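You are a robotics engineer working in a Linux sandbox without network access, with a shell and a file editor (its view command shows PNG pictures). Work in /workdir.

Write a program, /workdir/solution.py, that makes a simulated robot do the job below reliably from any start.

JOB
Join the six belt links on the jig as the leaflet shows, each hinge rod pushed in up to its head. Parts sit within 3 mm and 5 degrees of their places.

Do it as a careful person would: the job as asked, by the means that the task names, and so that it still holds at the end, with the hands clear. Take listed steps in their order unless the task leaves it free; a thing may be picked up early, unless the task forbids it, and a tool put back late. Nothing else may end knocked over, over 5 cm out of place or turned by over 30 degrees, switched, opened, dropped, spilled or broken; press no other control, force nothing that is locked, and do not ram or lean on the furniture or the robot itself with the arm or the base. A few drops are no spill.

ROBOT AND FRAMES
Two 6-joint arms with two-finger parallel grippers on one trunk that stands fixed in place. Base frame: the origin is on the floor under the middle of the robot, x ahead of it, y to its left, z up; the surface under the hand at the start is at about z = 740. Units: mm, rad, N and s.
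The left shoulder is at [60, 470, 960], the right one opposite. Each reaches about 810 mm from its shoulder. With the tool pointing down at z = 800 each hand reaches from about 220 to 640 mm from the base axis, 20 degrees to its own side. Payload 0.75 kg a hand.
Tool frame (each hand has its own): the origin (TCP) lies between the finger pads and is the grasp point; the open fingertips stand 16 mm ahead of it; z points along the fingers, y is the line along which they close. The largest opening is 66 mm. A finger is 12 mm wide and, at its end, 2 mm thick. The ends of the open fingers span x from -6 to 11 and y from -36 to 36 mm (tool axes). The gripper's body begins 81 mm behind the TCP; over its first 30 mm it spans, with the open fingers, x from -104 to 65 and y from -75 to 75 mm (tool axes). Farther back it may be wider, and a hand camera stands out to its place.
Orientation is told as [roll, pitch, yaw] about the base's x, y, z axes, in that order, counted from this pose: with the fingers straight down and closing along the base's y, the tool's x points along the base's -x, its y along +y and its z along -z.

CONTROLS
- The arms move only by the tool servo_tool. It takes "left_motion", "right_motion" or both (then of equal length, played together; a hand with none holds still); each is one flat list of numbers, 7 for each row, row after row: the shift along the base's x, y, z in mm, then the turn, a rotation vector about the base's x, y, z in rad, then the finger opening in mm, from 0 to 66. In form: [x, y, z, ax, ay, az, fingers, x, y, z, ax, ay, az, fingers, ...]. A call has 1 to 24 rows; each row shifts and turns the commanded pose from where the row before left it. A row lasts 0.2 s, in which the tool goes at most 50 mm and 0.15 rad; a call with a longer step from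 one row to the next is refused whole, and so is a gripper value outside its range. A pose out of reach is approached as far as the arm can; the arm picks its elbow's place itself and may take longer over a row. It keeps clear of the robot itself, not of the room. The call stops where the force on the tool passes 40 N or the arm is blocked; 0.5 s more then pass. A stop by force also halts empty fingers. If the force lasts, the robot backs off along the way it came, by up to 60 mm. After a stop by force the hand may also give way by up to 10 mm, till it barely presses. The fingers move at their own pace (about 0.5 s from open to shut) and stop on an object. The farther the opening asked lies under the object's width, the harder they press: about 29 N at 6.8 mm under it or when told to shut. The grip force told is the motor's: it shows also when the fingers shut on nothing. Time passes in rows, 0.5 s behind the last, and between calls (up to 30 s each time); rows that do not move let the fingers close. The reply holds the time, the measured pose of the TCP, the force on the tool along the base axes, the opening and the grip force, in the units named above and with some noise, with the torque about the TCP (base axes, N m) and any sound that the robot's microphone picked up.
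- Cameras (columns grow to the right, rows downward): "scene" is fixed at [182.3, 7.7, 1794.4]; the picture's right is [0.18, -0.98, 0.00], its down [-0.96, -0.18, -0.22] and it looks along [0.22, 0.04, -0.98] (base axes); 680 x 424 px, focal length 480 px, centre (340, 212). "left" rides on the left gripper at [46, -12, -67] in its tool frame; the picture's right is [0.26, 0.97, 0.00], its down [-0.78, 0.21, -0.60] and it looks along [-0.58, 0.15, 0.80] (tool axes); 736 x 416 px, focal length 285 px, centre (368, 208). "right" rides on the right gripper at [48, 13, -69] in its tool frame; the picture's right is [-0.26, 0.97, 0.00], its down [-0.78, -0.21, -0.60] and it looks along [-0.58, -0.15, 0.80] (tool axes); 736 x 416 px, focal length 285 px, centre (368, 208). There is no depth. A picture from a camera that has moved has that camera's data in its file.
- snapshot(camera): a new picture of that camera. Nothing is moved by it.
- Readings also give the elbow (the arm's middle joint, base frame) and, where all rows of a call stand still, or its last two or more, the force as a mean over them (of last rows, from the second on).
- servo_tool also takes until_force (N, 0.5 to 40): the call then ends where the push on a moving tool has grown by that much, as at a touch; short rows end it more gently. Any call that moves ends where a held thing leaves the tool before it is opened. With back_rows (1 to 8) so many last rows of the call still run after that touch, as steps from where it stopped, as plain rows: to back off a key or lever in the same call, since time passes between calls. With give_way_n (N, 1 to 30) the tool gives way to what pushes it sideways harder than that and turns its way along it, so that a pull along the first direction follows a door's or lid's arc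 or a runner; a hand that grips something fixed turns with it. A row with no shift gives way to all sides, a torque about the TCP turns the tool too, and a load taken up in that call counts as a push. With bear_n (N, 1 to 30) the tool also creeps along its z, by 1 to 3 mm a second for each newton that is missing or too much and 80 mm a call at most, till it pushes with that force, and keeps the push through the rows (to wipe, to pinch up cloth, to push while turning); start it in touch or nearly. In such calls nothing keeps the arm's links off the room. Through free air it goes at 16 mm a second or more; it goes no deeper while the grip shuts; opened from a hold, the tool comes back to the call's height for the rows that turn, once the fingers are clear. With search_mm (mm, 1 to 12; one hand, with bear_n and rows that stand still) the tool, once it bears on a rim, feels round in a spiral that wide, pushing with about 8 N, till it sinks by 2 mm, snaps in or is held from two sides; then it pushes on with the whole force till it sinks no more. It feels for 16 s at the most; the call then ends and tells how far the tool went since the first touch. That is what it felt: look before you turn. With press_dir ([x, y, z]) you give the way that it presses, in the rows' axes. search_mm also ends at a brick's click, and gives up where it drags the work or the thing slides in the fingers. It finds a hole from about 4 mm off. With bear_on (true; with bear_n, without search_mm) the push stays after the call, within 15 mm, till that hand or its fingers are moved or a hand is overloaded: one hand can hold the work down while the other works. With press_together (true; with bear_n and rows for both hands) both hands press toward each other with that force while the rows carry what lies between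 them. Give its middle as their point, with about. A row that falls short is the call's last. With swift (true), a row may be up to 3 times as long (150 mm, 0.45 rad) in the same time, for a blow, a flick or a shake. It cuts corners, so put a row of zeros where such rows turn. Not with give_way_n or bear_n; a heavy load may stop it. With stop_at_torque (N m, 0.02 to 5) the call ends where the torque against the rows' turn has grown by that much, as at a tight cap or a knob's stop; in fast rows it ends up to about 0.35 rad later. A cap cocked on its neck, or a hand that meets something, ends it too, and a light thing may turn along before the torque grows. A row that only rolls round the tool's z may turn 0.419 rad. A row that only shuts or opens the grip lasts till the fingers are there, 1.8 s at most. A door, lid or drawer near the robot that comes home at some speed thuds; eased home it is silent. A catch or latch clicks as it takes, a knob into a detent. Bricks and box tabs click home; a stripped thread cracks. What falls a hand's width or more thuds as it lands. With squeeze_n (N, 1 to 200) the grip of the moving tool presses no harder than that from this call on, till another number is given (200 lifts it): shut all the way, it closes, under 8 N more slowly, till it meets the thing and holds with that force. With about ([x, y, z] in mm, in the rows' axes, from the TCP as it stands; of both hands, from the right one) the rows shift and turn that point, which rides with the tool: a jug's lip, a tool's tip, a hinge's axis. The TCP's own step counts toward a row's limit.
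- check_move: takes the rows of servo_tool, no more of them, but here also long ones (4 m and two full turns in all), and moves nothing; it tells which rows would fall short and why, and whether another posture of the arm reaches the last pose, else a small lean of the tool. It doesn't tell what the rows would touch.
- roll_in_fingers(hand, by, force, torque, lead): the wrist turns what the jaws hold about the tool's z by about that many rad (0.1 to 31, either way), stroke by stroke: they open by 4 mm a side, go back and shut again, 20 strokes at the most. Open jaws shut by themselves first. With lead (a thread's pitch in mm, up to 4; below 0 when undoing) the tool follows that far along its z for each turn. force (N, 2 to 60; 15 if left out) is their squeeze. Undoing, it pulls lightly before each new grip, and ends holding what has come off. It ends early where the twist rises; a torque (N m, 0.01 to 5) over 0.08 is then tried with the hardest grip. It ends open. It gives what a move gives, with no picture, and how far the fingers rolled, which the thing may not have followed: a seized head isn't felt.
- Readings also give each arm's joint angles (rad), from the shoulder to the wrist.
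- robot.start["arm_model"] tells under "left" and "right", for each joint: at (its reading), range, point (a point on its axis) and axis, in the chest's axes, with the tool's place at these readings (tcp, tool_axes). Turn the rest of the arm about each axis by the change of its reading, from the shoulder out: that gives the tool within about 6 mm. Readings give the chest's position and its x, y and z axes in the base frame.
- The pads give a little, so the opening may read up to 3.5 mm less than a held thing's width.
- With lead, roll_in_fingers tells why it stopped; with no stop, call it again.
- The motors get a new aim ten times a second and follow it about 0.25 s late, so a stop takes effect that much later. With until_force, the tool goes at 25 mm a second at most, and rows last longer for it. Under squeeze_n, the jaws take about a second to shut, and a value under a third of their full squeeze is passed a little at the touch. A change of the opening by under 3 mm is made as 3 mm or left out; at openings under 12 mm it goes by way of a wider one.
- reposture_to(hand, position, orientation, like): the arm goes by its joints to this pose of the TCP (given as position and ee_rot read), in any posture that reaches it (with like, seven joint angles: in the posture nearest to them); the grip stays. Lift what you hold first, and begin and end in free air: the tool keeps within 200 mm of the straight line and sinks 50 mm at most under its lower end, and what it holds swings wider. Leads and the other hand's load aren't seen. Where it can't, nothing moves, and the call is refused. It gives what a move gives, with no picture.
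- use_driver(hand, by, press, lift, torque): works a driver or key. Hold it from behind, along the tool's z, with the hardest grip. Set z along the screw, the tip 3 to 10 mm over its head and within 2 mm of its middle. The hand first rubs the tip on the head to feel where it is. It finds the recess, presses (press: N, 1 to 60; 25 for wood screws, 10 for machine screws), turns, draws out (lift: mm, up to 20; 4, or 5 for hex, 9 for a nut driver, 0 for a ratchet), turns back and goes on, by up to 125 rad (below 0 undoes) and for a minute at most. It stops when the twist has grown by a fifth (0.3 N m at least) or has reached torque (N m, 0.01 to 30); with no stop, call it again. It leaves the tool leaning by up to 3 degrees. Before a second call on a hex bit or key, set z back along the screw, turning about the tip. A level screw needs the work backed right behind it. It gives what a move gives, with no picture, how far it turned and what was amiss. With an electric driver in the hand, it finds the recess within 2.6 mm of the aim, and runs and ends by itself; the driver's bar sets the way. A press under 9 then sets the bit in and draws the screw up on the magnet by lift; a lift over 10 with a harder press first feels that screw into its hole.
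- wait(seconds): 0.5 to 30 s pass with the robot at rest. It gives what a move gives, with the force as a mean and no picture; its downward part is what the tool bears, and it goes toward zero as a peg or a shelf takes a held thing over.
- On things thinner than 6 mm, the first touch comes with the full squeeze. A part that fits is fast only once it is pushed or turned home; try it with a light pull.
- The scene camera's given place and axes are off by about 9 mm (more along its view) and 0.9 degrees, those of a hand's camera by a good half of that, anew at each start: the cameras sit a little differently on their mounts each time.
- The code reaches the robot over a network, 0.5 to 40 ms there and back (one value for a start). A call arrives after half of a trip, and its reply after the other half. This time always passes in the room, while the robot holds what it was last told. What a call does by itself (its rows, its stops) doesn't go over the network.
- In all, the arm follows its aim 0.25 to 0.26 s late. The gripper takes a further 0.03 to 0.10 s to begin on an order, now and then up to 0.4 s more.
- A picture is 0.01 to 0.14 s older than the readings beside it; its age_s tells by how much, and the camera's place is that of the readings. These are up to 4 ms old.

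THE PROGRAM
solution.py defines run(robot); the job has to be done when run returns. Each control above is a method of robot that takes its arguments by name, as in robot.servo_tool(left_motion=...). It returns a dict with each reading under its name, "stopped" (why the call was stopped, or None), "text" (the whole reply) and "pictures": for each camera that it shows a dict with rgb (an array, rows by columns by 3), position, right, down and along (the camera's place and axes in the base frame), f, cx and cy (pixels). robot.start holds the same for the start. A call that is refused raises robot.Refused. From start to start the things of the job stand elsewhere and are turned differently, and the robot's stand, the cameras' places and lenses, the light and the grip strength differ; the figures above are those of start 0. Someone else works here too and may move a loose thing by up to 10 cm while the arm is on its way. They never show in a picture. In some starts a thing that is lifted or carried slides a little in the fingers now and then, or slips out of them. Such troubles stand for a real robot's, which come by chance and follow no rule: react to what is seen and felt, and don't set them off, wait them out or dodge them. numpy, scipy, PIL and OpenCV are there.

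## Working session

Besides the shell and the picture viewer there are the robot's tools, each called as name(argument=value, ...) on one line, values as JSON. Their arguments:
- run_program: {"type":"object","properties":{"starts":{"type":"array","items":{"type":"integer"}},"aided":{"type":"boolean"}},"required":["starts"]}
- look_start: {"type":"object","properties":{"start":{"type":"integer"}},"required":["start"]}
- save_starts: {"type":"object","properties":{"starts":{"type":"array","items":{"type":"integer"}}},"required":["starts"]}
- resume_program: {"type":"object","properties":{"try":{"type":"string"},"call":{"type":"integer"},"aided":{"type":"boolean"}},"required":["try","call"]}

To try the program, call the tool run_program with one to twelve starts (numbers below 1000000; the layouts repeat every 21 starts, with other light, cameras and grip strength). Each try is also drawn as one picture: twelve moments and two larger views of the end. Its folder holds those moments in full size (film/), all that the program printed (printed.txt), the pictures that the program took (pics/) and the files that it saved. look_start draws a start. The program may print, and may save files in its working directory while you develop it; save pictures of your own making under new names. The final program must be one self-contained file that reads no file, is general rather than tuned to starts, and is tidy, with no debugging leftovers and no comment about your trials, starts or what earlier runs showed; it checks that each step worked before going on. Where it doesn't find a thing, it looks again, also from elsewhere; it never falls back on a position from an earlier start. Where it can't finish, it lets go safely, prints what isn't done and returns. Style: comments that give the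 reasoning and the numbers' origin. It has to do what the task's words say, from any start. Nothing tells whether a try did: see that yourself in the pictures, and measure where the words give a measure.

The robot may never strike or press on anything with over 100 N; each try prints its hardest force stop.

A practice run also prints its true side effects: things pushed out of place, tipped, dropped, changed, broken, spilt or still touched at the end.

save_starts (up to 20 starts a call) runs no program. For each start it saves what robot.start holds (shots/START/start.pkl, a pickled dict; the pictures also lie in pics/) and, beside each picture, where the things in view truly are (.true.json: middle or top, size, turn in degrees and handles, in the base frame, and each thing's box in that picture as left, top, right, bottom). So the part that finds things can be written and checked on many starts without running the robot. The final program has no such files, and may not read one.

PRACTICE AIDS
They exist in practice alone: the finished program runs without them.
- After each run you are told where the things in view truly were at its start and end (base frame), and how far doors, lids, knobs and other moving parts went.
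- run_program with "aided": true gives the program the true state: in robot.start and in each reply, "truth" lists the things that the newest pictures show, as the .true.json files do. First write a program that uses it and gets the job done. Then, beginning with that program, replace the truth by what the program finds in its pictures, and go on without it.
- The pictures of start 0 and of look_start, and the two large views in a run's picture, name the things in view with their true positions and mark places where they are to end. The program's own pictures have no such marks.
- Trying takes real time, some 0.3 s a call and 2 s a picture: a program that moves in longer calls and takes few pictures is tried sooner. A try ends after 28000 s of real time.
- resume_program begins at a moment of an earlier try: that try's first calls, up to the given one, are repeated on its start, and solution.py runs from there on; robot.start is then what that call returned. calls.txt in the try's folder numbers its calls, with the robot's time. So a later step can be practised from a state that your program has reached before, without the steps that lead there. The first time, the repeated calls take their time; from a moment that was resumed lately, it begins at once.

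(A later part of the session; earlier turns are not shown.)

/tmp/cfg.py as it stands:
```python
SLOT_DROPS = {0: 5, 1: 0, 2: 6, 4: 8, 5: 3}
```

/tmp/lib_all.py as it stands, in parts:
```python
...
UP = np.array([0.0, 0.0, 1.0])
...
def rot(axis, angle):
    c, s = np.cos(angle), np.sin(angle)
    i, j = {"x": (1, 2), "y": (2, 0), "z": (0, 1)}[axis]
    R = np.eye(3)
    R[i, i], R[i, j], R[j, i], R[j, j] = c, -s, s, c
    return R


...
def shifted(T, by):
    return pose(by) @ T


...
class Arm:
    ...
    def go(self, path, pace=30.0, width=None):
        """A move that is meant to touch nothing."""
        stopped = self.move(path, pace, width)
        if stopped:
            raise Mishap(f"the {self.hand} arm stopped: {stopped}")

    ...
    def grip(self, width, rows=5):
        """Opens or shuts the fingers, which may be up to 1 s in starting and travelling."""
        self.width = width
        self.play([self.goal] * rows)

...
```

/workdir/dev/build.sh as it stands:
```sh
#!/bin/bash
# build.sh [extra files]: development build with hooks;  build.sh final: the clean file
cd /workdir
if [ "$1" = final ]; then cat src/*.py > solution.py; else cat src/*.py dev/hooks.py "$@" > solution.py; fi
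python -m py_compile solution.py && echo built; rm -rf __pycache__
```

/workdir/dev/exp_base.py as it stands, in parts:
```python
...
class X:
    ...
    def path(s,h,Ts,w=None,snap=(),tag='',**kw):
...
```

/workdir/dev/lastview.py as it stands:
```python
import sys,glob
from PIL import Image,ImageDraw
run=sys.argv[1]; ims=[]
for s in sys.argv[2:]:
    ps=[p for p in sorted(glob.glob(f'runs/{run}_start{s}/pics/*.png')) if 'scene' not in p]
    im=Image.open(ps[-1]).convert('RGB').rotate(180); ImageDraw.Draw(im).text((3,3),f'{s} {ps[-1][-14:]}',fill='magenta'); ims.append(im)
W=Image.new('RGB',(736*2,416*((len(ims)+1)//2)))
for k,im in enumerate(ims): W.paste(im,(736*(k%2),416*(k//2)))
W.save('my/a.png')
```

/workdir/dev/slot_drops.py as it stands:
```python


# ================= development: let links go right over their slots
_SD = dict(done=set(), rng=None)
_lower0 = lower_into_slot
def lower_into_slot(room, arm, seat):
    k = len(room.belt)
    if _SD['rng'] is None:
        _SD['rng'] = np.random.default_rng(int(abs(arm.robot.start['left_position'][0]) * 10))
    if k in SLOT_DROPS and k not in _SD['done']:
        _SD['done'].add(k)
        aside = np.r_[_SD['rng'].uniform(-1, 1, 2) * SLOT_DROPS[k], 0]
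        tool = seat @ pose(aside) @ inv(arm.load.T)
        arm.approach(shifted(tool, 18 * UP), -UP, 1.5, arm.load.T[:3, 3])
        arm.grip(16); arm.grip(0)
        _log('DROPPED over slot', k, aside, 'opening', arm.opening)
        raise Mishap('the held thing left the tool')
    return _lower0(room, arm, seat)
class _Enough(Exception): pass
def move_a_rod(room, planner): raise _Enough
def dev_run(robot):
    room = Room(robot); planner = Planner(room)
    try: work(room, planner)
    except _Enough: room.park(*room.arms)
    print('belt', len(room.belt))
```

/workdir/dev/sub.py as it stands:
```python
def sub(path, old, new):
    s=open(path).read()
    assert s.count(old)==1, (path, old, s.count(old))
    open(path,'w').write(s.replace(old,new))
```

run_program(starts=[224,231,232,233,234,235])

```text
start 224: the program ran to its end; ended at 1201 s after 520 calls; force stops 0; side effects: none; picture: runs/037_start224/film.png
truly, at the start (base frame, mm): blue belt link middle [299.0, 583.0, 754.0], turned 125.0 degrees; white flight link middle [311.0, 368.0, 765.0], turned 93.0 degrees; blue belt link middle [419.0, 507.0, 754.0], turned 69.0 degrees; yellow marker link middle [531.0, 305.0, 754.0], turned 160.0 degrees; white flight link middle [373.0, 132.0, 765.0], turned 2.0 degrees; blue belt link middle [677.0, 542.0, 754.0], turned -142.0 degrees; hinge rod middle [492.0, -147.0, 769.0], turned -101.0 degrees; hinge rod middle [484.0, -187.0, 769.0], turned -101.0 degrees; hinge rod middle [476.0, -226.0, 769.0], turned -101.0 degrees; hinge rod middle [469.0, -265.0, 769.0], turned -101.0 degrees; hinge rod middle [461.0, -305.0, 769.0], turned -101.0 degrees; notched rod rest middle [486.0, -228.0, 755.0], turned -101.0 degrees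; leaflet middle [740.0, 117.0, 873.0], turned -92.0 degrees
truly, at the end (base frame, mm): blue belt link middle [480.0, -65.0, 799.0], turned 90.0 degrees; white flight link middle [480.0, -15.0, 810.0], turned 90.0 degrees; blue belt link middle [480.0, 185.0, 799.0], turned -90.0 degrees; yellow marker link middle [480.0, 35.0, 799.0], turned -90.0 degrees; white flight link middle [480.0, 135.0, 810.0], turned -90.0 degrees; blue belt link middle [480.0, 85.0, 799.0], turned -90.0 degrees; hinge rod middle [492.0, -147.0, 769.0], turned -101.0 degrees; hinge rod middle [484.0, -187.0, 769.0], turned -101.0 degrees; hinge rod middle [476.0, -226.0, 769.0], turned -101.0 degrees; hinge rod middle [469.0, -265.0, 769.0], turned -101.0 degrees; hinge rod middle [461.0, -305.0, 769.0], turned -101.0 degrees
Trying again: the held thing left the tool
Trying again: the held thing left the tool
Trying again: the held thing left the tool
Trying again: the left arm stopped: stopped in row 14 (left hand): the held thing left the tool; the commanded pose is now the measured one
Trying again: the held thing left the tool
Trying again: the held thing left the tool
belt 6

start 231: the program ran to its end; ended at 1249 s after 561 calls; force stops 0; side effects: none; picture: runs/037_start231/film.png
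truly, at the start (base frame, mm): blue belt link middle [590.0, 338.0, 754.0], turned -174.0 degrees; white flight link middle [424.0, 423.0, 765.0], turned 11.0 degrees; blue belt link middle [384.0, 58.0, 754.0], turned -138.0 degrees; yellow marker link middle [331.0, 224.0, 754.0], turned -14.0 degrees; white flight link middle [559.0, 129.0, 765.0], turned -48.0 degrees; blue belt link middle [486.0, 294.0, 754.0], turned -145.0 degrees; hinge rod middle [415.0, -193.0, 769.0], turned -103.0 degrees; hinge rod middle [406.0, -232.0, 769.0], turned -103.0 degrees; hinge rod middle [396.0, -271.0, 769.0], turned -103.0 degrees; hinge rod middle [387.0, -310.0, 769.0], turned -103.0 degrees; hinge rod middle [378.0, -349.0, 769.0], turned -103.0 degrees; notched rod rest middle [406.0, -273.0, 755.0], turned -103.0 degrees
truly, at the end (base frame, mm): blue belt link middle [480.0, -65.0, 799.0], turned -90.0 degrees; white flight link middle [480.0, -15.0, 810.0], turned -90.0 degrees; blue belt link middle [480.0, 85.0, 799.0], turned 90.0 degrees; yellow marker link middle [480.0, 35.0, 799.0], turned -90.0 degrees; white flight link middle [480.0, 135.0, 810.0], turned -90.0 degrees; blue belt link middle [480.0, 185.0, 799.0], turned 90.0 degrees; hinge rod middle [415.0, -193.0, 769.0], turned -103.0 degrees; hinge rod middle [406.0, -232.0, 769.0], turned -103.0 degrees; hinge rod middle [396.0, -271.0, 769.0], turned -103.0 degrees; hinge rod middle [387.0, -310.0, 769.0], turned -103.0 degrees; hinge rod middle [378.0, -349.0, 769.0], turned -103.0 degrees
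Trying again: the held thing left the tool
Trying again: the held thing left the tool
Trying again: the held thing left the tool
Trying again: the held thing left the tool
Trying again: the held thing left the tool
belt 6

start 232: the program ran to its end; ended at 2274 s after 866 calls; force stops 0; side effects: none; picture: runs/037_start232/film.png
truly, at the start (base frame, mm): blue belt link middle [520.0, 430.0, 754.0], turned 131.0 degrees; white flight link middle [559.0, 37.0, 765.0], turned -114.0 degrees; blue belt link middle [559.0, -65.0, 754.0], turned -94.0 degrees; yellow marker link middle [334.0, 396.0, 754.0], turned 43.0 degrees; white flight link middle [397.0, -15.0, 765.0], turned 159.0 degrees; blue belt link middle [523.0, 211.0, 754.0], turned -78.0 degrees; hinge rod middle [425.0, -278.0, 769.0], turned -122.0 degrees; hinge rod middle [404.0, -312.0, 769.0], turned -122.0 degrees; hinge rod middle [383.0, -346.0, 769.0], turned -122.0 degrees; hinge rod middle [362.0, -380.0, 769.0], turned -122.0 degrees; hinge rod middle [341.0, -414.0, 769.0], turned -122.0 degrees; notched rod rest middle [391.0, -351.0, 755.0], turned -122.0 degrees
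truly, at the end (base frame, mm): blue belt link middle [480.0, -165.0, 799.0], turned -90.0 degrees; white flight link middle [480.0, -115.0, 810.0], turned -90.0 degrees; blue belt link middle [480.0, 85.0, 799.0], turned -90.0 degrees; white flight link middle [480.0, 35.0, 810.0], turned -90.0 degrees; blue belt link middle [480.0, -15.0, 799.0], turned -90.0 degrees; hinge rod middle [425.0, -278.0, 769.0], turned -122.0 degrees; hinge rod middle [404.0, -312.0, 769.0], turned -122.0 degrees; hinge rod middle [383.0, -346.0, 769.0], turned -122.0 degrees; hinge rod middle [362.0, -380.0, 769.0], turned -122.0 degrees; hinge rod middle [341.0, -414.0, 769.0], turned -122.0 degrees
Trying again: the held thing left the tool
Trying again: the held thing left the tool
Trying again: the held thing left the tool
Trying again: the held thing left the tool
Trying again: the part isn't where it was
Trying again: the held thing left the tool
belt 6

start 233: the program ran to its end; ended at 1158 s after 501 calls; force stops 0; side effects: none; picture: runs/037_start233/film.png
truly, at the start (base frame, mm): blue belt link middle [359.0, -63.0, 754.0], turned -32.0 degrees; white flight link middle [396.0, 333.0, 765.0], turned 174.0 degrees; blue belt link middle [518.0, 17.0, 754.0], turned -83.0 degrees; yellow marker link middle [359.0, 206.0, 754.0], turned -14.0 degrees; white flight link middle [542.0, 264.0, 765.0], turned 148.0 degrees; blue belt link middle [522.0, 379.0, 754.0], turned 71.0 degrees; hinge rod middle [455.0, -224.0, 769.0], turned -118.0 degrees; hinge rod middle [436.0, -259.0, 769.0], turned -118.0 degrees; hinge rod middle [417.0, -294.0, 769.0], turned -118.0 degrees; hinge rod middle [399.0, -330.0, 769.0], turned -118.0 degrees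; hinge rod middle [380.0, -365.0, 769.0], turned -118.0 degrees; notched rod rest middle [426.0, -299.0, 755.0], turned -118.0 degrees; leaflet middle [715.0, 70.0, 873.0], turned -93.0 degrees
truly, at the end (base frame, mm): blue belt link middle [430.0, -115.0, 799.0], turned -90.0 degrees; white flight link middle [430.0, -65.0, 810.0], turned 90.0 degrees; blue belt link middle [430.0, 136.0, 799.0], turned -90.0 degrees; yellow marker link middle [430.0, -14.0, 799.0], turned 90.0 degrees; white flight link middle [430.0, 86.0, 810.0], turned 90.0 degrees; blue belt link middle [430.0, 35.0, 799.0], turned 90.0 degrees; hinge rod middle [455.0, -224.0, 769.0], turned -118.0 degrees; hinge rod middle [436.0, -259.0, 769.0], turned -118.0 degrees; hinge rod middle [417.0, -294.0, 769.0], turned -118.0 degrees; hinge rod middle [399.0, -330.0, 769.0], turned -118.0 degrees; hinge rod middle [380.0, -365.0, 769.0], turned -118.0 degrees
Trying again: the held thing left the tool
Trying again: the held thing left the tool
Trying again: the held thing left the tool
Trying again: the held thing left the tool
Trying again: the held thing left the tool
belt 6

start 234: the program ran to its end; ended at 1375 s after 594 calls; force stops 0; side effects: none; picture: runs/037_start234/film.png
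truly, at the start (base frame, mm): blue belt link middle [614.0, 142.0, 754.0], turned -156.0 degrees; white flight link middle [374.0, 187.0, 765.0], turned 94.0 degrees; blue belt link middle [351.0, 50.0, 754.0], turned -133.0 degrees; yellow marker link middle [338.0, 289.0, 754.0], turned 93.0 degrees; white flight link middle [524.0, 330.0, 765.0], turned -167.0 degrees; blue belt link middle [632.0, 263.0, 754.0], turned -174.0 degrees; hinge rod middle [402.0, -270.0, 769.0], turned -69.0 degrees; hinge rod middle [416.0, -308.0, 769.0], turned -69.0 degrees; hinge rod middle [431.0, -345.0, 769.0], turned -69.0 degrees; hinge rod middle [445.0, -382.0, 769.0], turned -69.0 degrees; hinge rod middle [459.0, -420.0, 769.0], turned -69.0 degrees; notched rod rest middle [439.0, -342.0, 755.0], turned -69.0 degrees
truly, at the end (base frame, mm): blue belt link middle [530.0, 86.0, 799.0], turned -90.0 degrees; white flight link middle [530.0, 35.0, 810.0], turned 90.0 degrees; blue belt link middle [530.0, -15.0, 799.0], turned 90.0 degrees; yellow marker link middle [530.0, -64.0, 799.0], turned -90.0 degrees; white flight link middle [530.0, -115.0, 810.0], turned -90.0 degrees; blue belt link middle [530.0, -165.0, 799.0], turned -90.0 degrees; hinge rod middle [402.0, -270.0, 769.0], turned -69.0 degrees; hinge rod middle [416.0, -308.0, 769.0], turned -69.0 degrees; hinge rod middle [431.0, -345.0, 769.0], turned -69.0 degrees; hinge rod middle [445.0, -382.0, 769.0], turned -69.0 degrees; hinge rod middle [459.0, -420.0, 769.0], turned -69.0 degrees
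Trying again: the held thing left the tool
Trying again: the held thing left the tool
Trying again: the held thing left the tool
Trying again: the part isn't where it was
Trying again: the held thing left the tool
Trying again: the held thing left the tool
belt 6

start 235: the program ran to its end; ended at 1547 s after 659 calls; force stops 0; side effects: none; picture: runs/037_start235/film.png
truly, at the start (base frame, mm): blue belt link middle [288.0, 126.0, 754.0], turned 173.0 degrees; white flight link middle [397.0, 556.0, 765.0], turned -107.0 degrees; blue belt link middle [449.0, 346.0, 754.0], turned -43.0 degrees; yellow marker link middle [280.0, 392.0, 754.0], turned -34.0 degrees; white flight link middle [534.0, 150.0, 765.0], turned 161.0 degrees; blue belt link middle [590.0, 341.0, 754.0], turned -107.0 degrees; hinge rod middle [318.0, -109.0, 769.0], turned -56.0 degrees; hinge rod middle [341.0, -142.0, 769.0], turned -56.0 degrees; hinge rod middle [364.0, -175.0, 769.0], turned -56.0 degrees; hinge rod middle [386.0, -208.0, 769.0], turned -56.0 degrees; hinge rod middle [409.0, -241.0, 769.0], turned -56.0 degrees; notched rod rest middle [372.0, -170.0, 755.0], turned -56.0 degrees; leaflet middle [701.0, 36.0, 873.0], turned -89.0 degrees
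truly, at the end (base frame, mm): blue belt link middle [430.0, 185.0, 799.0], turned 90.0 degrees; white flight link middle [430.0, -15.0, 810.0], turned 90.0 degrees; blue belt link middle [430.0, 85.0, 799.0], turned -90.0 degrees; yellow marker link middle [430.0, 35.0, 799.0], turned -90.0 degrees; white flight link middle [430.0, 135.0, 810.0], turned -90.0 degrees; blue belt link middle [430.0, -65.0, 799.0], turned -90.0 degrees; hinge rod middle [318.0, -109.0, 769.0], turned -56.0 degrees; hinge rod middle [341.0, -142.0, 769.0], turned -56.0 degrees; hinge rod middle [364.0, -175.0, 769.0], turned -56.0 degrees; hinge rod middle [386.0, -208.0, 769.0], turned -56.0 degrees; hinge rod middle [409.0, -241.0, 769.0], turned -56.0 degrees
Trying again: the held thing left the tool
Trying again: the part isn't where it was
Trying again: the left arm stopped: stopped in row 22 (left hand): the held thing left the tool; the commanded pose is now the measured one
Trying again: the held thing left the tool
Trying again: the held thing left the tool
Trying again: the held thing left the tool
Trying again: the held thing left the tool
belt 6
```

```bash
cd /workdir; for s in 224 231 232 233 234 235; do echo == $s; grep "MISHAP\|TAKE\|DROPPED\|END" runs/037_start$s/log.txt | cut -c1-110; done; python dev/lastview.py 037 232 2>&1 | tail -2
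```

```text
== 224
[42|116] TAKE blue left cost 0.1 at [412.8 497.  740. ] lean 28 tip [ 0.   8.  20.3] w 22.0 slide [0. 0. 0.] w
[68|167] DROPPED over slot 0 [-0.5  3.   0. ] opening 3.8
[68|167] MISHAP the held thing left the tool ['work', 'move_a_link', 'seat_link', '<genexpr>', 'lower_into_slo
[90|228] TAKE blue left cost 0.1 at [413.7 302.5 740. ] lean 28 tip [ 0.   8.  20.3] w 22.0 slide [0. 0. 0.] w
[129|302] TAKE white left cost 0.1 at [362.7 126.8 740. ] lean 28 tip [ 0.   8.  35.3] w 22.0 slide [0. 0. 0.]
[155|357] DROPPED over slot 1 [0. 0. 0.] opening 3.8
[155|357] MISHAP the held thing left the tool ['work', 'move_a_link', 'seat_link', '<genexpr>', 'lower_into_sl
[178|421] TAKE white left cost 0.1 at [342.3 135.  740. ] lean 28 tip [ 0.   8.  35.3] w 22.0 slide [0. 0. 0.]
[217|494] TAKE blue left cost 0.4 at [668.8 526.9 740. ] lean 41 tip [ 0.   8.  21.3] w 22.0 slide [0. 0. 0.] 
[247|559] DROPPED over slot 2 [ 3.8 -2.4  0. ] opening 0.0
[247|559] MISHAP the held thing left the tool ['work', 'move_a_link', 'seat_link', '<genexpr>', 'lower_into_sl
[271|640] TAKE yellow left cost 0.1 at [520.5 295.2 740. ] lean 28 tip [ 0.   8.  20.3] w 22.0 slide [0. 0. 0.
[315|724] TAKE white left cost 0.5 at [305.4 361.1 740. ] lean 46 tip [ 0.   0.  36.6] w 22.0 slide [0. 0. 0.]
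[333|762] MISHAP the left arm stopped: stopped in row 14 (left hand): the held thing left the tool; the comman
[347|812] TAKE white right cost 0.9 at [388.   60.9 740. ] lean 28 tip [ 0.   0.  35.3] w 22.0 slide [-20.    
[375|866] DROPPED over slot 4 [-3.4 -4.1  0. ] opening 4.0
[375|866] MISHAP the held thing left the tool ['work', 'move_a_link', 'seat_link', '<genexpr>', 'lower_into_sl
[398|935] TAKE white right cost 0.3 at [366.6  39.9 740. ] lean 35 tip [ 0.   8.  35.9] w 22.0 slide [0. 0. 0.
[441|1021] TAKE blue left cost 0.6 at [296.2 574.3 740. ] lean 0 tip [ 0.  8. 18.] w 22.0 slide [0. 0. 0.] way
[473|1087] TAKE blue right cost 0.1 at [364.   62.7 740. ] lean 28 tip [ 0.   8.  20.3] w 22.0 slide [0. 0. 0.
[501|1147] DROPPED over slot 5 [-0.5  2.9  0. ] opening 0.0
[501|1147] MISHAP the held thing left the tool ['work', 'move_a_link', 'seat_link', '<genexpr>', 'lower_into_s
[520|1201] END real 1401 cpu 147 pics 90
== 231
[43|119] TAKE white left cost 3.8 at [584.9 142.  740. ] lean 28 tip [ 0.   0.  35.3] w 28.0 slide [20.  -0.2 
[75|188] TAKE blue left cost 0.1 at [514.  307.1 740. ] lean 28 tip [ 0.   8.  20.3] w 22.0 slide [0. 0. 0.] w
[101|245] DROPPED over slot 0 [-3.6  2.   0. ] opening 0.0
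[101|245] MISHAP the held thing left the tool ['work', 'move_a_link', 'seat_link', '<genexpr>', 'lower_into_sl
[119|296] TAKE white left cost 0.3 at [605.1 184.6 740. ] lean 28 tip [ 0.   8.  35.3] w 22.0 slide [0. 0. 0.]
[146|349] DROPPED over slot 1 [-0.  0.  0.] opening 3.9
[146|349] MISHAP the held thing left the tool ['work', 'move_a_link', 'seat_link', '<genexpr>', 'lower_into_sl
[169|413] TAKE white left cost 0.1 at [507.7 328.  740. ] lean 28 tip [ 0.   8.  35.3] w 22.0 slide [0. 0. 0.]
[210|490] TAKE blue left cost 0.5 at [408.9  72.4 740. ] lean 20 tip [ 0.   8.  19.7] w 22.0 slide [-10.    0.
[237|544] DROPPED over slot 2 [-5.   2.5  0. ] opening 4.3
[237|544] MISHAP the held thing left the tool ['work', 'move_a_link', 'seat_link', '<genexpr>', 'lower_into_sl
[261|610] TAKE blue left cost 0.2 at [389.6  86.4 740. ] lean 20 tip [ 0.   8.  19.7] w 22.0 slide [0. 0. 0.] 
[304|702] TAKE yellow left cost 0.1 at [358.3 237.5 740. ] lean 28 tip [ 0.   8.  20.3] w 22.0 slide [0. 0. 0.
[347|785] TAKE white left cost 0.5 at [452.6 436.4 740. ] lean 46 tip [ 0.   0.  36.6] w 22.0 slide [0. 0. 0.]
[375|840] DROPPED over slot 4 [-3.7 -2.7  0. ] opening 4.0
[375|840] MISHAP the held thing left the tool ['work', 'move_a_link', 'seat_link', '<genexpr>', 'lower_into_sl
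[400|908] TAKE white right cost 0.3 at [387.3  40.6 740. ] lean 35 tip [ 0.   8.  35.9] w 22.0 slide [0. 0. 0.
[441|985] TAKE blue left cost 0.1 at [618.1 350.4 740. ] lean 28 tip [ 0.   8.  20.3] w 22.0 slide [0. 0. 0.] 
[474|1056] TAKE blue right cost 0.1 at [389.3  90.2 740. ] lean 28 tip [ 0.   8.  20.3] w 22.0 slide [0. 0. 0.
[498|1109] DROPPED over slot 5 [2.1 2.2 0. ] opening 4.2
[498|1109] MISHAP the held thing left the tool ['work', 'move_a_link', 'seat_link', '<genexpr>', 'lower_into_s
[521|1172] TAKE blue right cost 0.1 at [ 602.9 -103.4  740. ] lean 28 tip [ 0.   8.  20.3] w 22.0 slide [0. 0.
[561|1249] END real 1500 cpu 153 pics 97
== 232
[72|237] TAKE blue right cost 1.9 at [532.5 -25.3 740. ] lean 28 tip [ 0.  17.  20.3] w 22.0 slide [20.  0.  0
[112|335] TAKE white left cost 0.9 at [535.5  79.6 740. ] lean 28 tip [ 0.   8.  35.3] w 22.0 slide [20.  0.  
[153|433] TAKE blue left cost 0.1 at [317.1 141.2 740. ] lean 28 tip [ 0.   8.  20.3] w 22.0 slide [0. 0. 0.] 
[182|495] DROPPED over slot 0 [-4.9 -1.8  0. ] opening 3.9
[182|495] MISHAP the held thing left the tool ['work', 'move_a_link', 'seat_link', '<genexpr>', 'lower_into_sl
[220|616] TAKE blue left cost 0.1 at [338.1 141.2 740. ] lean 28 tip [ 0.   8.  20.3] w 22.0 slide [0. 0. 0.] 
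[266|721] TAKE white left cost 0.1 at [557.1 145.4 740. ] lean 28 tip [ 0.   8.  35.3] w 22.0 slide [0. 0. 0.]
[292|778] DROPPED over slot 1 [-0.  0.  0.] opening 3.9
[292|778] MISHAP the held thing left the tool ['work', 'move_a_link', 'seat_link', '<genexpr>', 'lower_into_sl
[335|914] TAKE white left cost 0.5 at [371.7  25.1 740. ] lean 28 tip [ 0.   8.  35.3] w 22.0 slide [-10.  -0.
[390|1034] TAKE blue left cost 0.5 at [497.7 258.2 740. ] lean 46 tip [ 0.   8.  21.6] w 22.0 slide [0. 0. 0.]
[417|1092] DROPPED over slot 2 [-3.7  3.5  0. ] opening 3.9
[417|1092] MISHAP the held thing left the tool ['work', 'move_a_link', 'seat_link', '<genexpr>', 'lower_into_s
[467|1247] TAKE blue right cost 0.1 at [341.1  46.1 740. ] lean 28 tip [ 0.   8.  20.3] w 22.0 slide [0. 0. 0.
[519|1362] TAKE yellow left cost 0.1 at [307.4 449.5 740. ] lean 28 tip [ 0.   8.  20.3] w 22.0 slide [0. 0. 0
[556|1458] TAKE yellow right cost 0.1 at [341.   41.5 740. ] lean 28 tip [ 0.   8.  20.3] w 22.0 slide [0. 0. 
[607|1573] TAKE white right cost 0.4 at [340.6 171.  740. ] lean 41 tip [ 0.   0.  36.3] w 22.0 slide [0. 0. 0
[636|1635] DROPPED over slot 4 [-3.5 -1.   0. ] opening 0.0
[636|1635] MISHAP the held thing left the tool ['work', 'move_a_link', 'seat_link', '<genexpr>', 'lower_into_s
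[676|1781] TAKE blue left cost 0.1 at [494.9 485.3 740. ] lean 28 tip [ 0.   8.  20.3] w 22.0 slide [0. 0. 0.]
[681|1797] MISHAP the part isn't where it was ['work', 'move_a_link', 'take', 'take', 'look_closely']
[712|1912] TAKE blue left cost 0.1 at [501.1 461.8 740. ] lean 28 tip [ 0.   8.  20.3] w 22.0 slide [0. 0. 0.]
[753|2010] TAKE blue right cost 0.2 at [343.7 142.  740. ] lean 28 tip [ 0.   8.  20.3] w 22.0 slide [0. 0. 0.
[777|2062] DROPPED over slot 5 [-1.3  0.1  0. ] opening 3.9
[777|2062] MISHAP the held thing left the tool ['work', 'move_a_link', 'seat_link', '<genexpr>', 'lower_into_s
[816|2169] TAKE blue right cost 0.1 at [ 532.5 -250.6  740. ] lean 28 tip [ 0.   8.  20.3] w 22.0 slide [0. 0.
[866|2274] END real 2507 cpu 290 pics 164
== 233
[42|121] TAKE blue left cost 4.8 at [497.6   6.3 740. ] lean 28 tip [  0.  -14.   20.3] w 22.0 slide [10.   0.
[72|180] DROPPED over slot 0 [-3.9 -4.7  0. ] opening 3.8
[72|180] MISHAP the held thing left the tool ['work', 'move_a_link', 'seat_link', '<genexpr>', 'lower_into_slo
[98|248] TAKE blue left cost 0.1 at [530.3  88.  740. ] lean 28 tip [ 0.   8.  20.3] w 22.0 slide [0. 0. 0.] w
[142|337] TAKE white left cost 0.1 at [520.4 255.1 740. ] lean 28 tip [ 0.   8.  35.3] w 22.0 slide [0. 0. 0.]
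[168|392] DROPPED over slot 1 [0. 0. 0.] opening 0.0
[168|392] MISHAP the held thing left the tool ['work', 'move_a_link', 'seat_link', '<genexpr>', 'lower_into_sl
[187|457] TAKE blue left cost 0.4 at [498.5 369.5 740. ] lean 10 tip [ 0.   8.  18.9] w 22.0 slide [0. 0. 0.] 
[213|515] DROPPED over slot 2 [-5.8  4.9  0. ] opening 4.1
[213|515] MISHAP the held thing left the tool ['work', 'move_a_link', 'seat_link', '<genexpr>', 'lower_into_sl
[236|581] TAKE blue left cost 0.2 at [267.9  -9.  740. ] lean 28 tip [ 0.   8.  20.3] w 22.0 slide [0. 0. 0.] 
[276|665] TAKE yellow left cost 0.2 at [337.1 195.5 740. ] lean 28 tip [ 0.   0.  20.3] w 22.0 slide [0. 0. 0.
[319|751] TAKE white left cost 0.5 at [374.  323.1 740. ] lean 46 tip [ 0.   0.  36.6] w 22.0 slide [0. 0. 0.]
[347|809] DROPPED over slot 4 [-4.7  4.1  0. ] opening 3.9
[347|809] MISHAP the held thing left the tool ['work', 'move_a_link', 'seat_link', '<genexpr>', 'lower_into_sl
[371|880] TAKE white right cost 0.2 at [265.9  62.9 740. ] lean 28 tip [ 0.   8.  35.3] w 22.0 slide [0. 0. 0.
[411|958] TAKE blue right cost 2.4 at [339.6 -75.2 740. ] lean 20 tip [  0.  -14.   19.7] w 12.4 slide [-32.  
[439|1018] DROPPED over slot 5 [0.1 2.7 0. ] opening 4.1
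[439|1018] MISHAP the held thing left the tool ['work', 'move_a_link', 'seat_link', '<genexpr>', 'lower_into_s
[461|1083] TAKE blue right cost 0.1 at [ 296.  -104.8  740. ] lean 28 tip [ 0.   8.  20.3] w 22.0 slide [0. 0.
[501|1158] END real 1381 cpu 167 pics 88
== 234
[43|116] TAKE blue left cost 0.3 at [635.6 158.6 740. ] lean 35 tip [ 0.   8.  20.9] w 22.0 slide [0. 0. 0.] w
[70|170] DROPPED over slot 0 [4.9 2.4 0. ] opening 0.0
[70|170] MISHAP the held thing left the tool ['work', 'move_a_link', 'seat_link', '<genexpr>', 'lower_into_slo
[94|250] TAKE white left cost 0.4 at [394.3 204.  740. ] lean 41 tip [ 0.   8.  36.3] w 22.0 slide [0. 0. 0.] 
[118|300] DROPPED over slot 1 [-0. -0.  0.] opening 3.9
[118|300] MISHAP the held thing left the tool ['work', 'move_a_link', 'seat_link', '<genexpr>', 'lower_into_sl
[141|367] TAKE white left cost 0.4 at [386.3 -57.1 740. ] lean 41 tip [ 0.   8.  36.3] w 22.0 slide [0. 0. 0.]
[196|470] TAKE blue right cost 1.0 at [369.8  66.6 740. ] lean 41 tip [ 0.   0.  21.3] w 22.0 slide [0. 0. 0.]
[229|542] DROPPED over slot 2 [3.  5.4 0. ] opening 4.2
[229|542] MISHAP the held thing left the tool ['work', 'move_a_link', 'seat_link', '<genexpr>', 'lower_into_sl
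[252|608] TAKE blue right cost 0.5 at [436.6 -33.1 740. ] lean 46 tip [ 0.   8.  21.6] w 22.0 slide [0. 0. 0.]
[292|685] TAKE yellow left cost 0.1 at [358.2 307.5 740. ] lean 28 tip [ 0.   8.  20.3] w 22.0 slide [0. 0. 0.
[298|707] MISHAP the part isn't where it was ['work', 'move_a_link', 'take', 'take', 'look_closely']
[313|754] TAKE yellow left cost 0.1 at [453.7 308.1 740. ] lean 28 tip [ 0.   8.  20.3] w 22.0 slide [0. 0. 0.
[341|818] TAKE yellow right cost 0.1 at [436.7  39.9 740. ] lean 28 tip [ 0.   8.  20.3] w 22.0 slide [0. 0. 0
[379|895] TAKE white left cost 0.1 at [547.  349.3 740. ] lean 28 tip [ 0.   8.  35.3] w 22.0 slide [0. 0. 0.]
[410|968] TAKE white right cost 0.1 at [436.9  90.9 740. ] lean 28 tip [ 0.   8.  35.3] w 22.0 slide [0. 0. 0.
[435|1020] DROPPED over slot 4 [ 5.4 -1.4  0. ] opening 3.9
[435|1020] MISHAP the held thing left the tool ['work', 'move_a_link', 'seat_link', '<genexpr>', 'lower_into_s
[457|1082] TAKE white right cost 0.1 at [436.  -80.5 740. ] lean 28 tip [ 0.   8.  35.3] w 22.0 slide [0. 0. 0
[514|1190] TAKE blue left cost 0.7 at [655.  280.9 740. ] lean 46 tip [ 0.   0.  21.6] w 22.0 slide [0. 0. 0.]
[549|1265] TAKE blue right cost 0.1 at [436.9  -7.4 740. ] lean 28 tip [ 0.   8.  20.3] w 22.0 slide [0. 0. 0.
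[575|1321] DROPPED over slot 5 [-0.7 -0.6  0. ] opening 0.0
[575|1321] MISHAP the held thing left the tool ['work', 'move_a_link', 'seat_link', '<genexpr>', 'lower_into_s
[594|1375] END real 1639 cpu 164 pics 102
== 235
[42|120] TAKE blue left cost 0.1 at [282.4 127.5 740. ] lean 28 tip [ 0.   8.  20.3] w 22.0 slide [0. 0. 0.] w
[73|186] DROPPED over slot 0 [-4.2  0.6  0. ] opening 0.0
[73|186] MISHAP the held thing left the tool ['work', 'move_a_link', 'seat_link', '<genexpr>', 'lower_into_slo
[97|268] TAKE white left cost 0.1 at [526.7 148.8 740. ] lean 28 tip [ 0.   8.  35.3] w 22.0 slide [0. 0. 0.] 
[103|289] MISHAP the part isn't where it was ['work', 'move_a_link', 'take', 'take', 'look_closely']
[118|336] TAKE white left cost 1.2 at [506.6  68.9 740. ] lean 35 tip [ 0.   8.  35.9] w 22.0 slide [10.  -0.1
[140|378] MISHAP the left arm stopped: stopped in row 22 (left hand): the held thing left the tool; the comman
[163|462] TAKE white ASKEW left cost 0.1 at [428.   29.6 793.6] lean 28 tip [ 0.   8.  35.3] w 22.0 slide [0. 
[194|521] TAKE white left cost 0.1 at [314.6  16.5 740. ] lean 28 tip [ 0.   8.  35.3] w 22.0 slide [0. 0. 0.]
[224|582] DROPPED over slot 1 [ 0. -0.  0.] opening 3.9
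[224|582] MISHAP the held thing left the tool ['work', 'move_a_link', 'seat_link', '<genexpr>', 'lower_into_sl
[246|646] TAKE white left cost 0.1 at [287.  115.6 740. ] lean 28 tip [ 0.   8.  35.3] w 22.0 slide [0. 0. 0.]
[291|734] TAKE blue left cost 0.1 at [444.3 344.  740. ] lean 28 tip [ 0.   8.  20.3] w 22.0 slide [0. 0. 0.] 
[317|785] DROPPED over slot 2 [-4.1  3.3  0. ] opening 4.3
[317|785] MISHAP the held thing left the tool ['work', 'move_a_link', 'seat_link', '<genexpr>', 'lower_into_sl
[341|854] TAKE blue left cost 0.1 at [318.4  41.2 740. ] lean 28 tip [ 0.   8.  20.3] w 22.0 slide [0. 0. 0.] 
[387|950] TAKE yellow left cost 0.1 at [277.6 391.5 740. ] lean 28 tip [ 0.   8.  20.3] w 22.0 slide [0. 0. 0.
[428|1036] TAKE white left cost 0.3 at [395.6 551.5 740. ] lean 35 tip [ 0.   8.  35.9] w 22.0 slide [0. 0. 0.
[456|1094] DROPPED over slot 4 [-3.  -6.3  0. ] opening 4.3
[456|1094] MISHAP the held thing left the tool ['work', 'move_a_link', 'seat_link', '<genexpr>', 'lower_into_s
[481|1165] TAKE white right cost 0.2 at [293.7  -4.3 740. ] lean 28 tip [ 0.   8.  35.3] w 22.0 slide [0. 0. 0
[520|1243] TAKE blue left cost 0.2 at [583.5 336.8 740. ] lean 20 tip [ 0.   8.  19.7] w 22.0 slide [0. 0. 0.]
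[552|1315] TAKE blue right cost 0.2 at [319.5  68.6 740. ] lean 28 tip [ 0.   8.  20.3] w 22.0 slide [0. 0. 0.
[589|1392] DROPPED over slot 5 [-1.5 -2.2  0. ] opening 4.3
[589|1392] MISHAP the held thing left the tool ['work', 'move_a_link', 'seat_link', '<genexpr>', 'lower_into_s
[612|1457] TAKE blue right cost 0.1 at [ 528.4 -126.5  740. ] lean 28 tip [ 0.   8.  20.3] w 22.0 slide [0. 0.
[659|1547] END real 1795 cpu 173 pics 106
```

View /workdir/runs/037_start232/film.png

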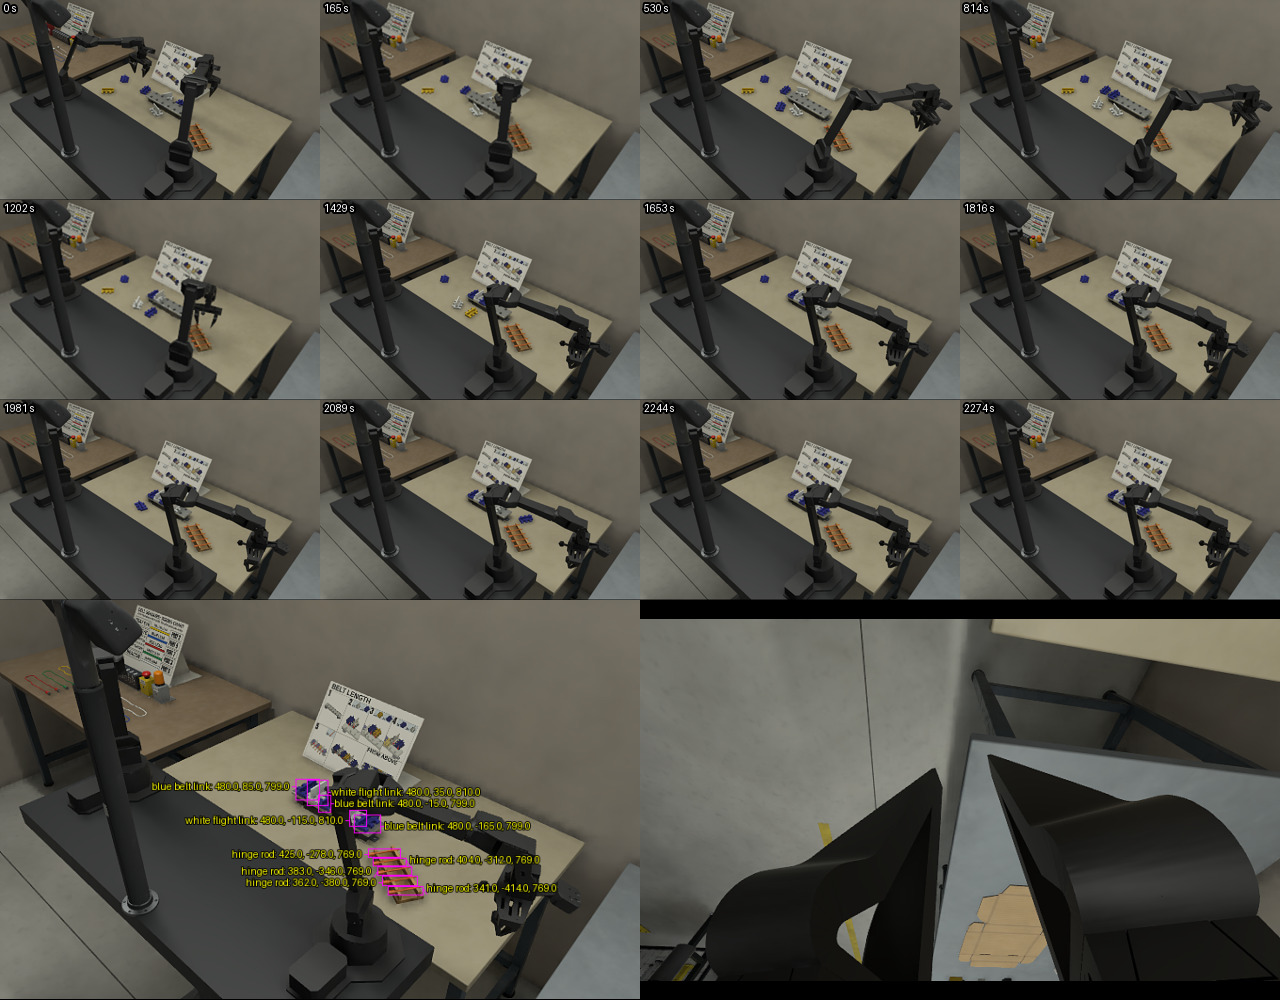

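```bash
cd /workdir; python - <<'EOF'
import sys; sys.path.insert(0,'dev')
from sub import sub
sub('dev/slot_drops.py',"arm.grip(16); arm.grip(0)","arm.grip(16); arm.go([shifted(tool, 45 * UP)], pace=8); arm.grip(0)")
sub('dev/slot_drops.py',"np.r_[_SD['rng'].uniform(-1, 1, 2) * SLOT_DROPS[k], 0]","np.r_[rot('z', _SD['rng'].uniform(0, 7))[:2, 0] * SLOT_DROPS[k], 0]")
EOF
echo "SLOT_DROPS = {1: 5, 2: 7, 4: 10, 5: 6}" > /tmp/cfg.py; dev/build.sh dev/slot_drops.py /tmp/cfg.py
```

```text
built
```

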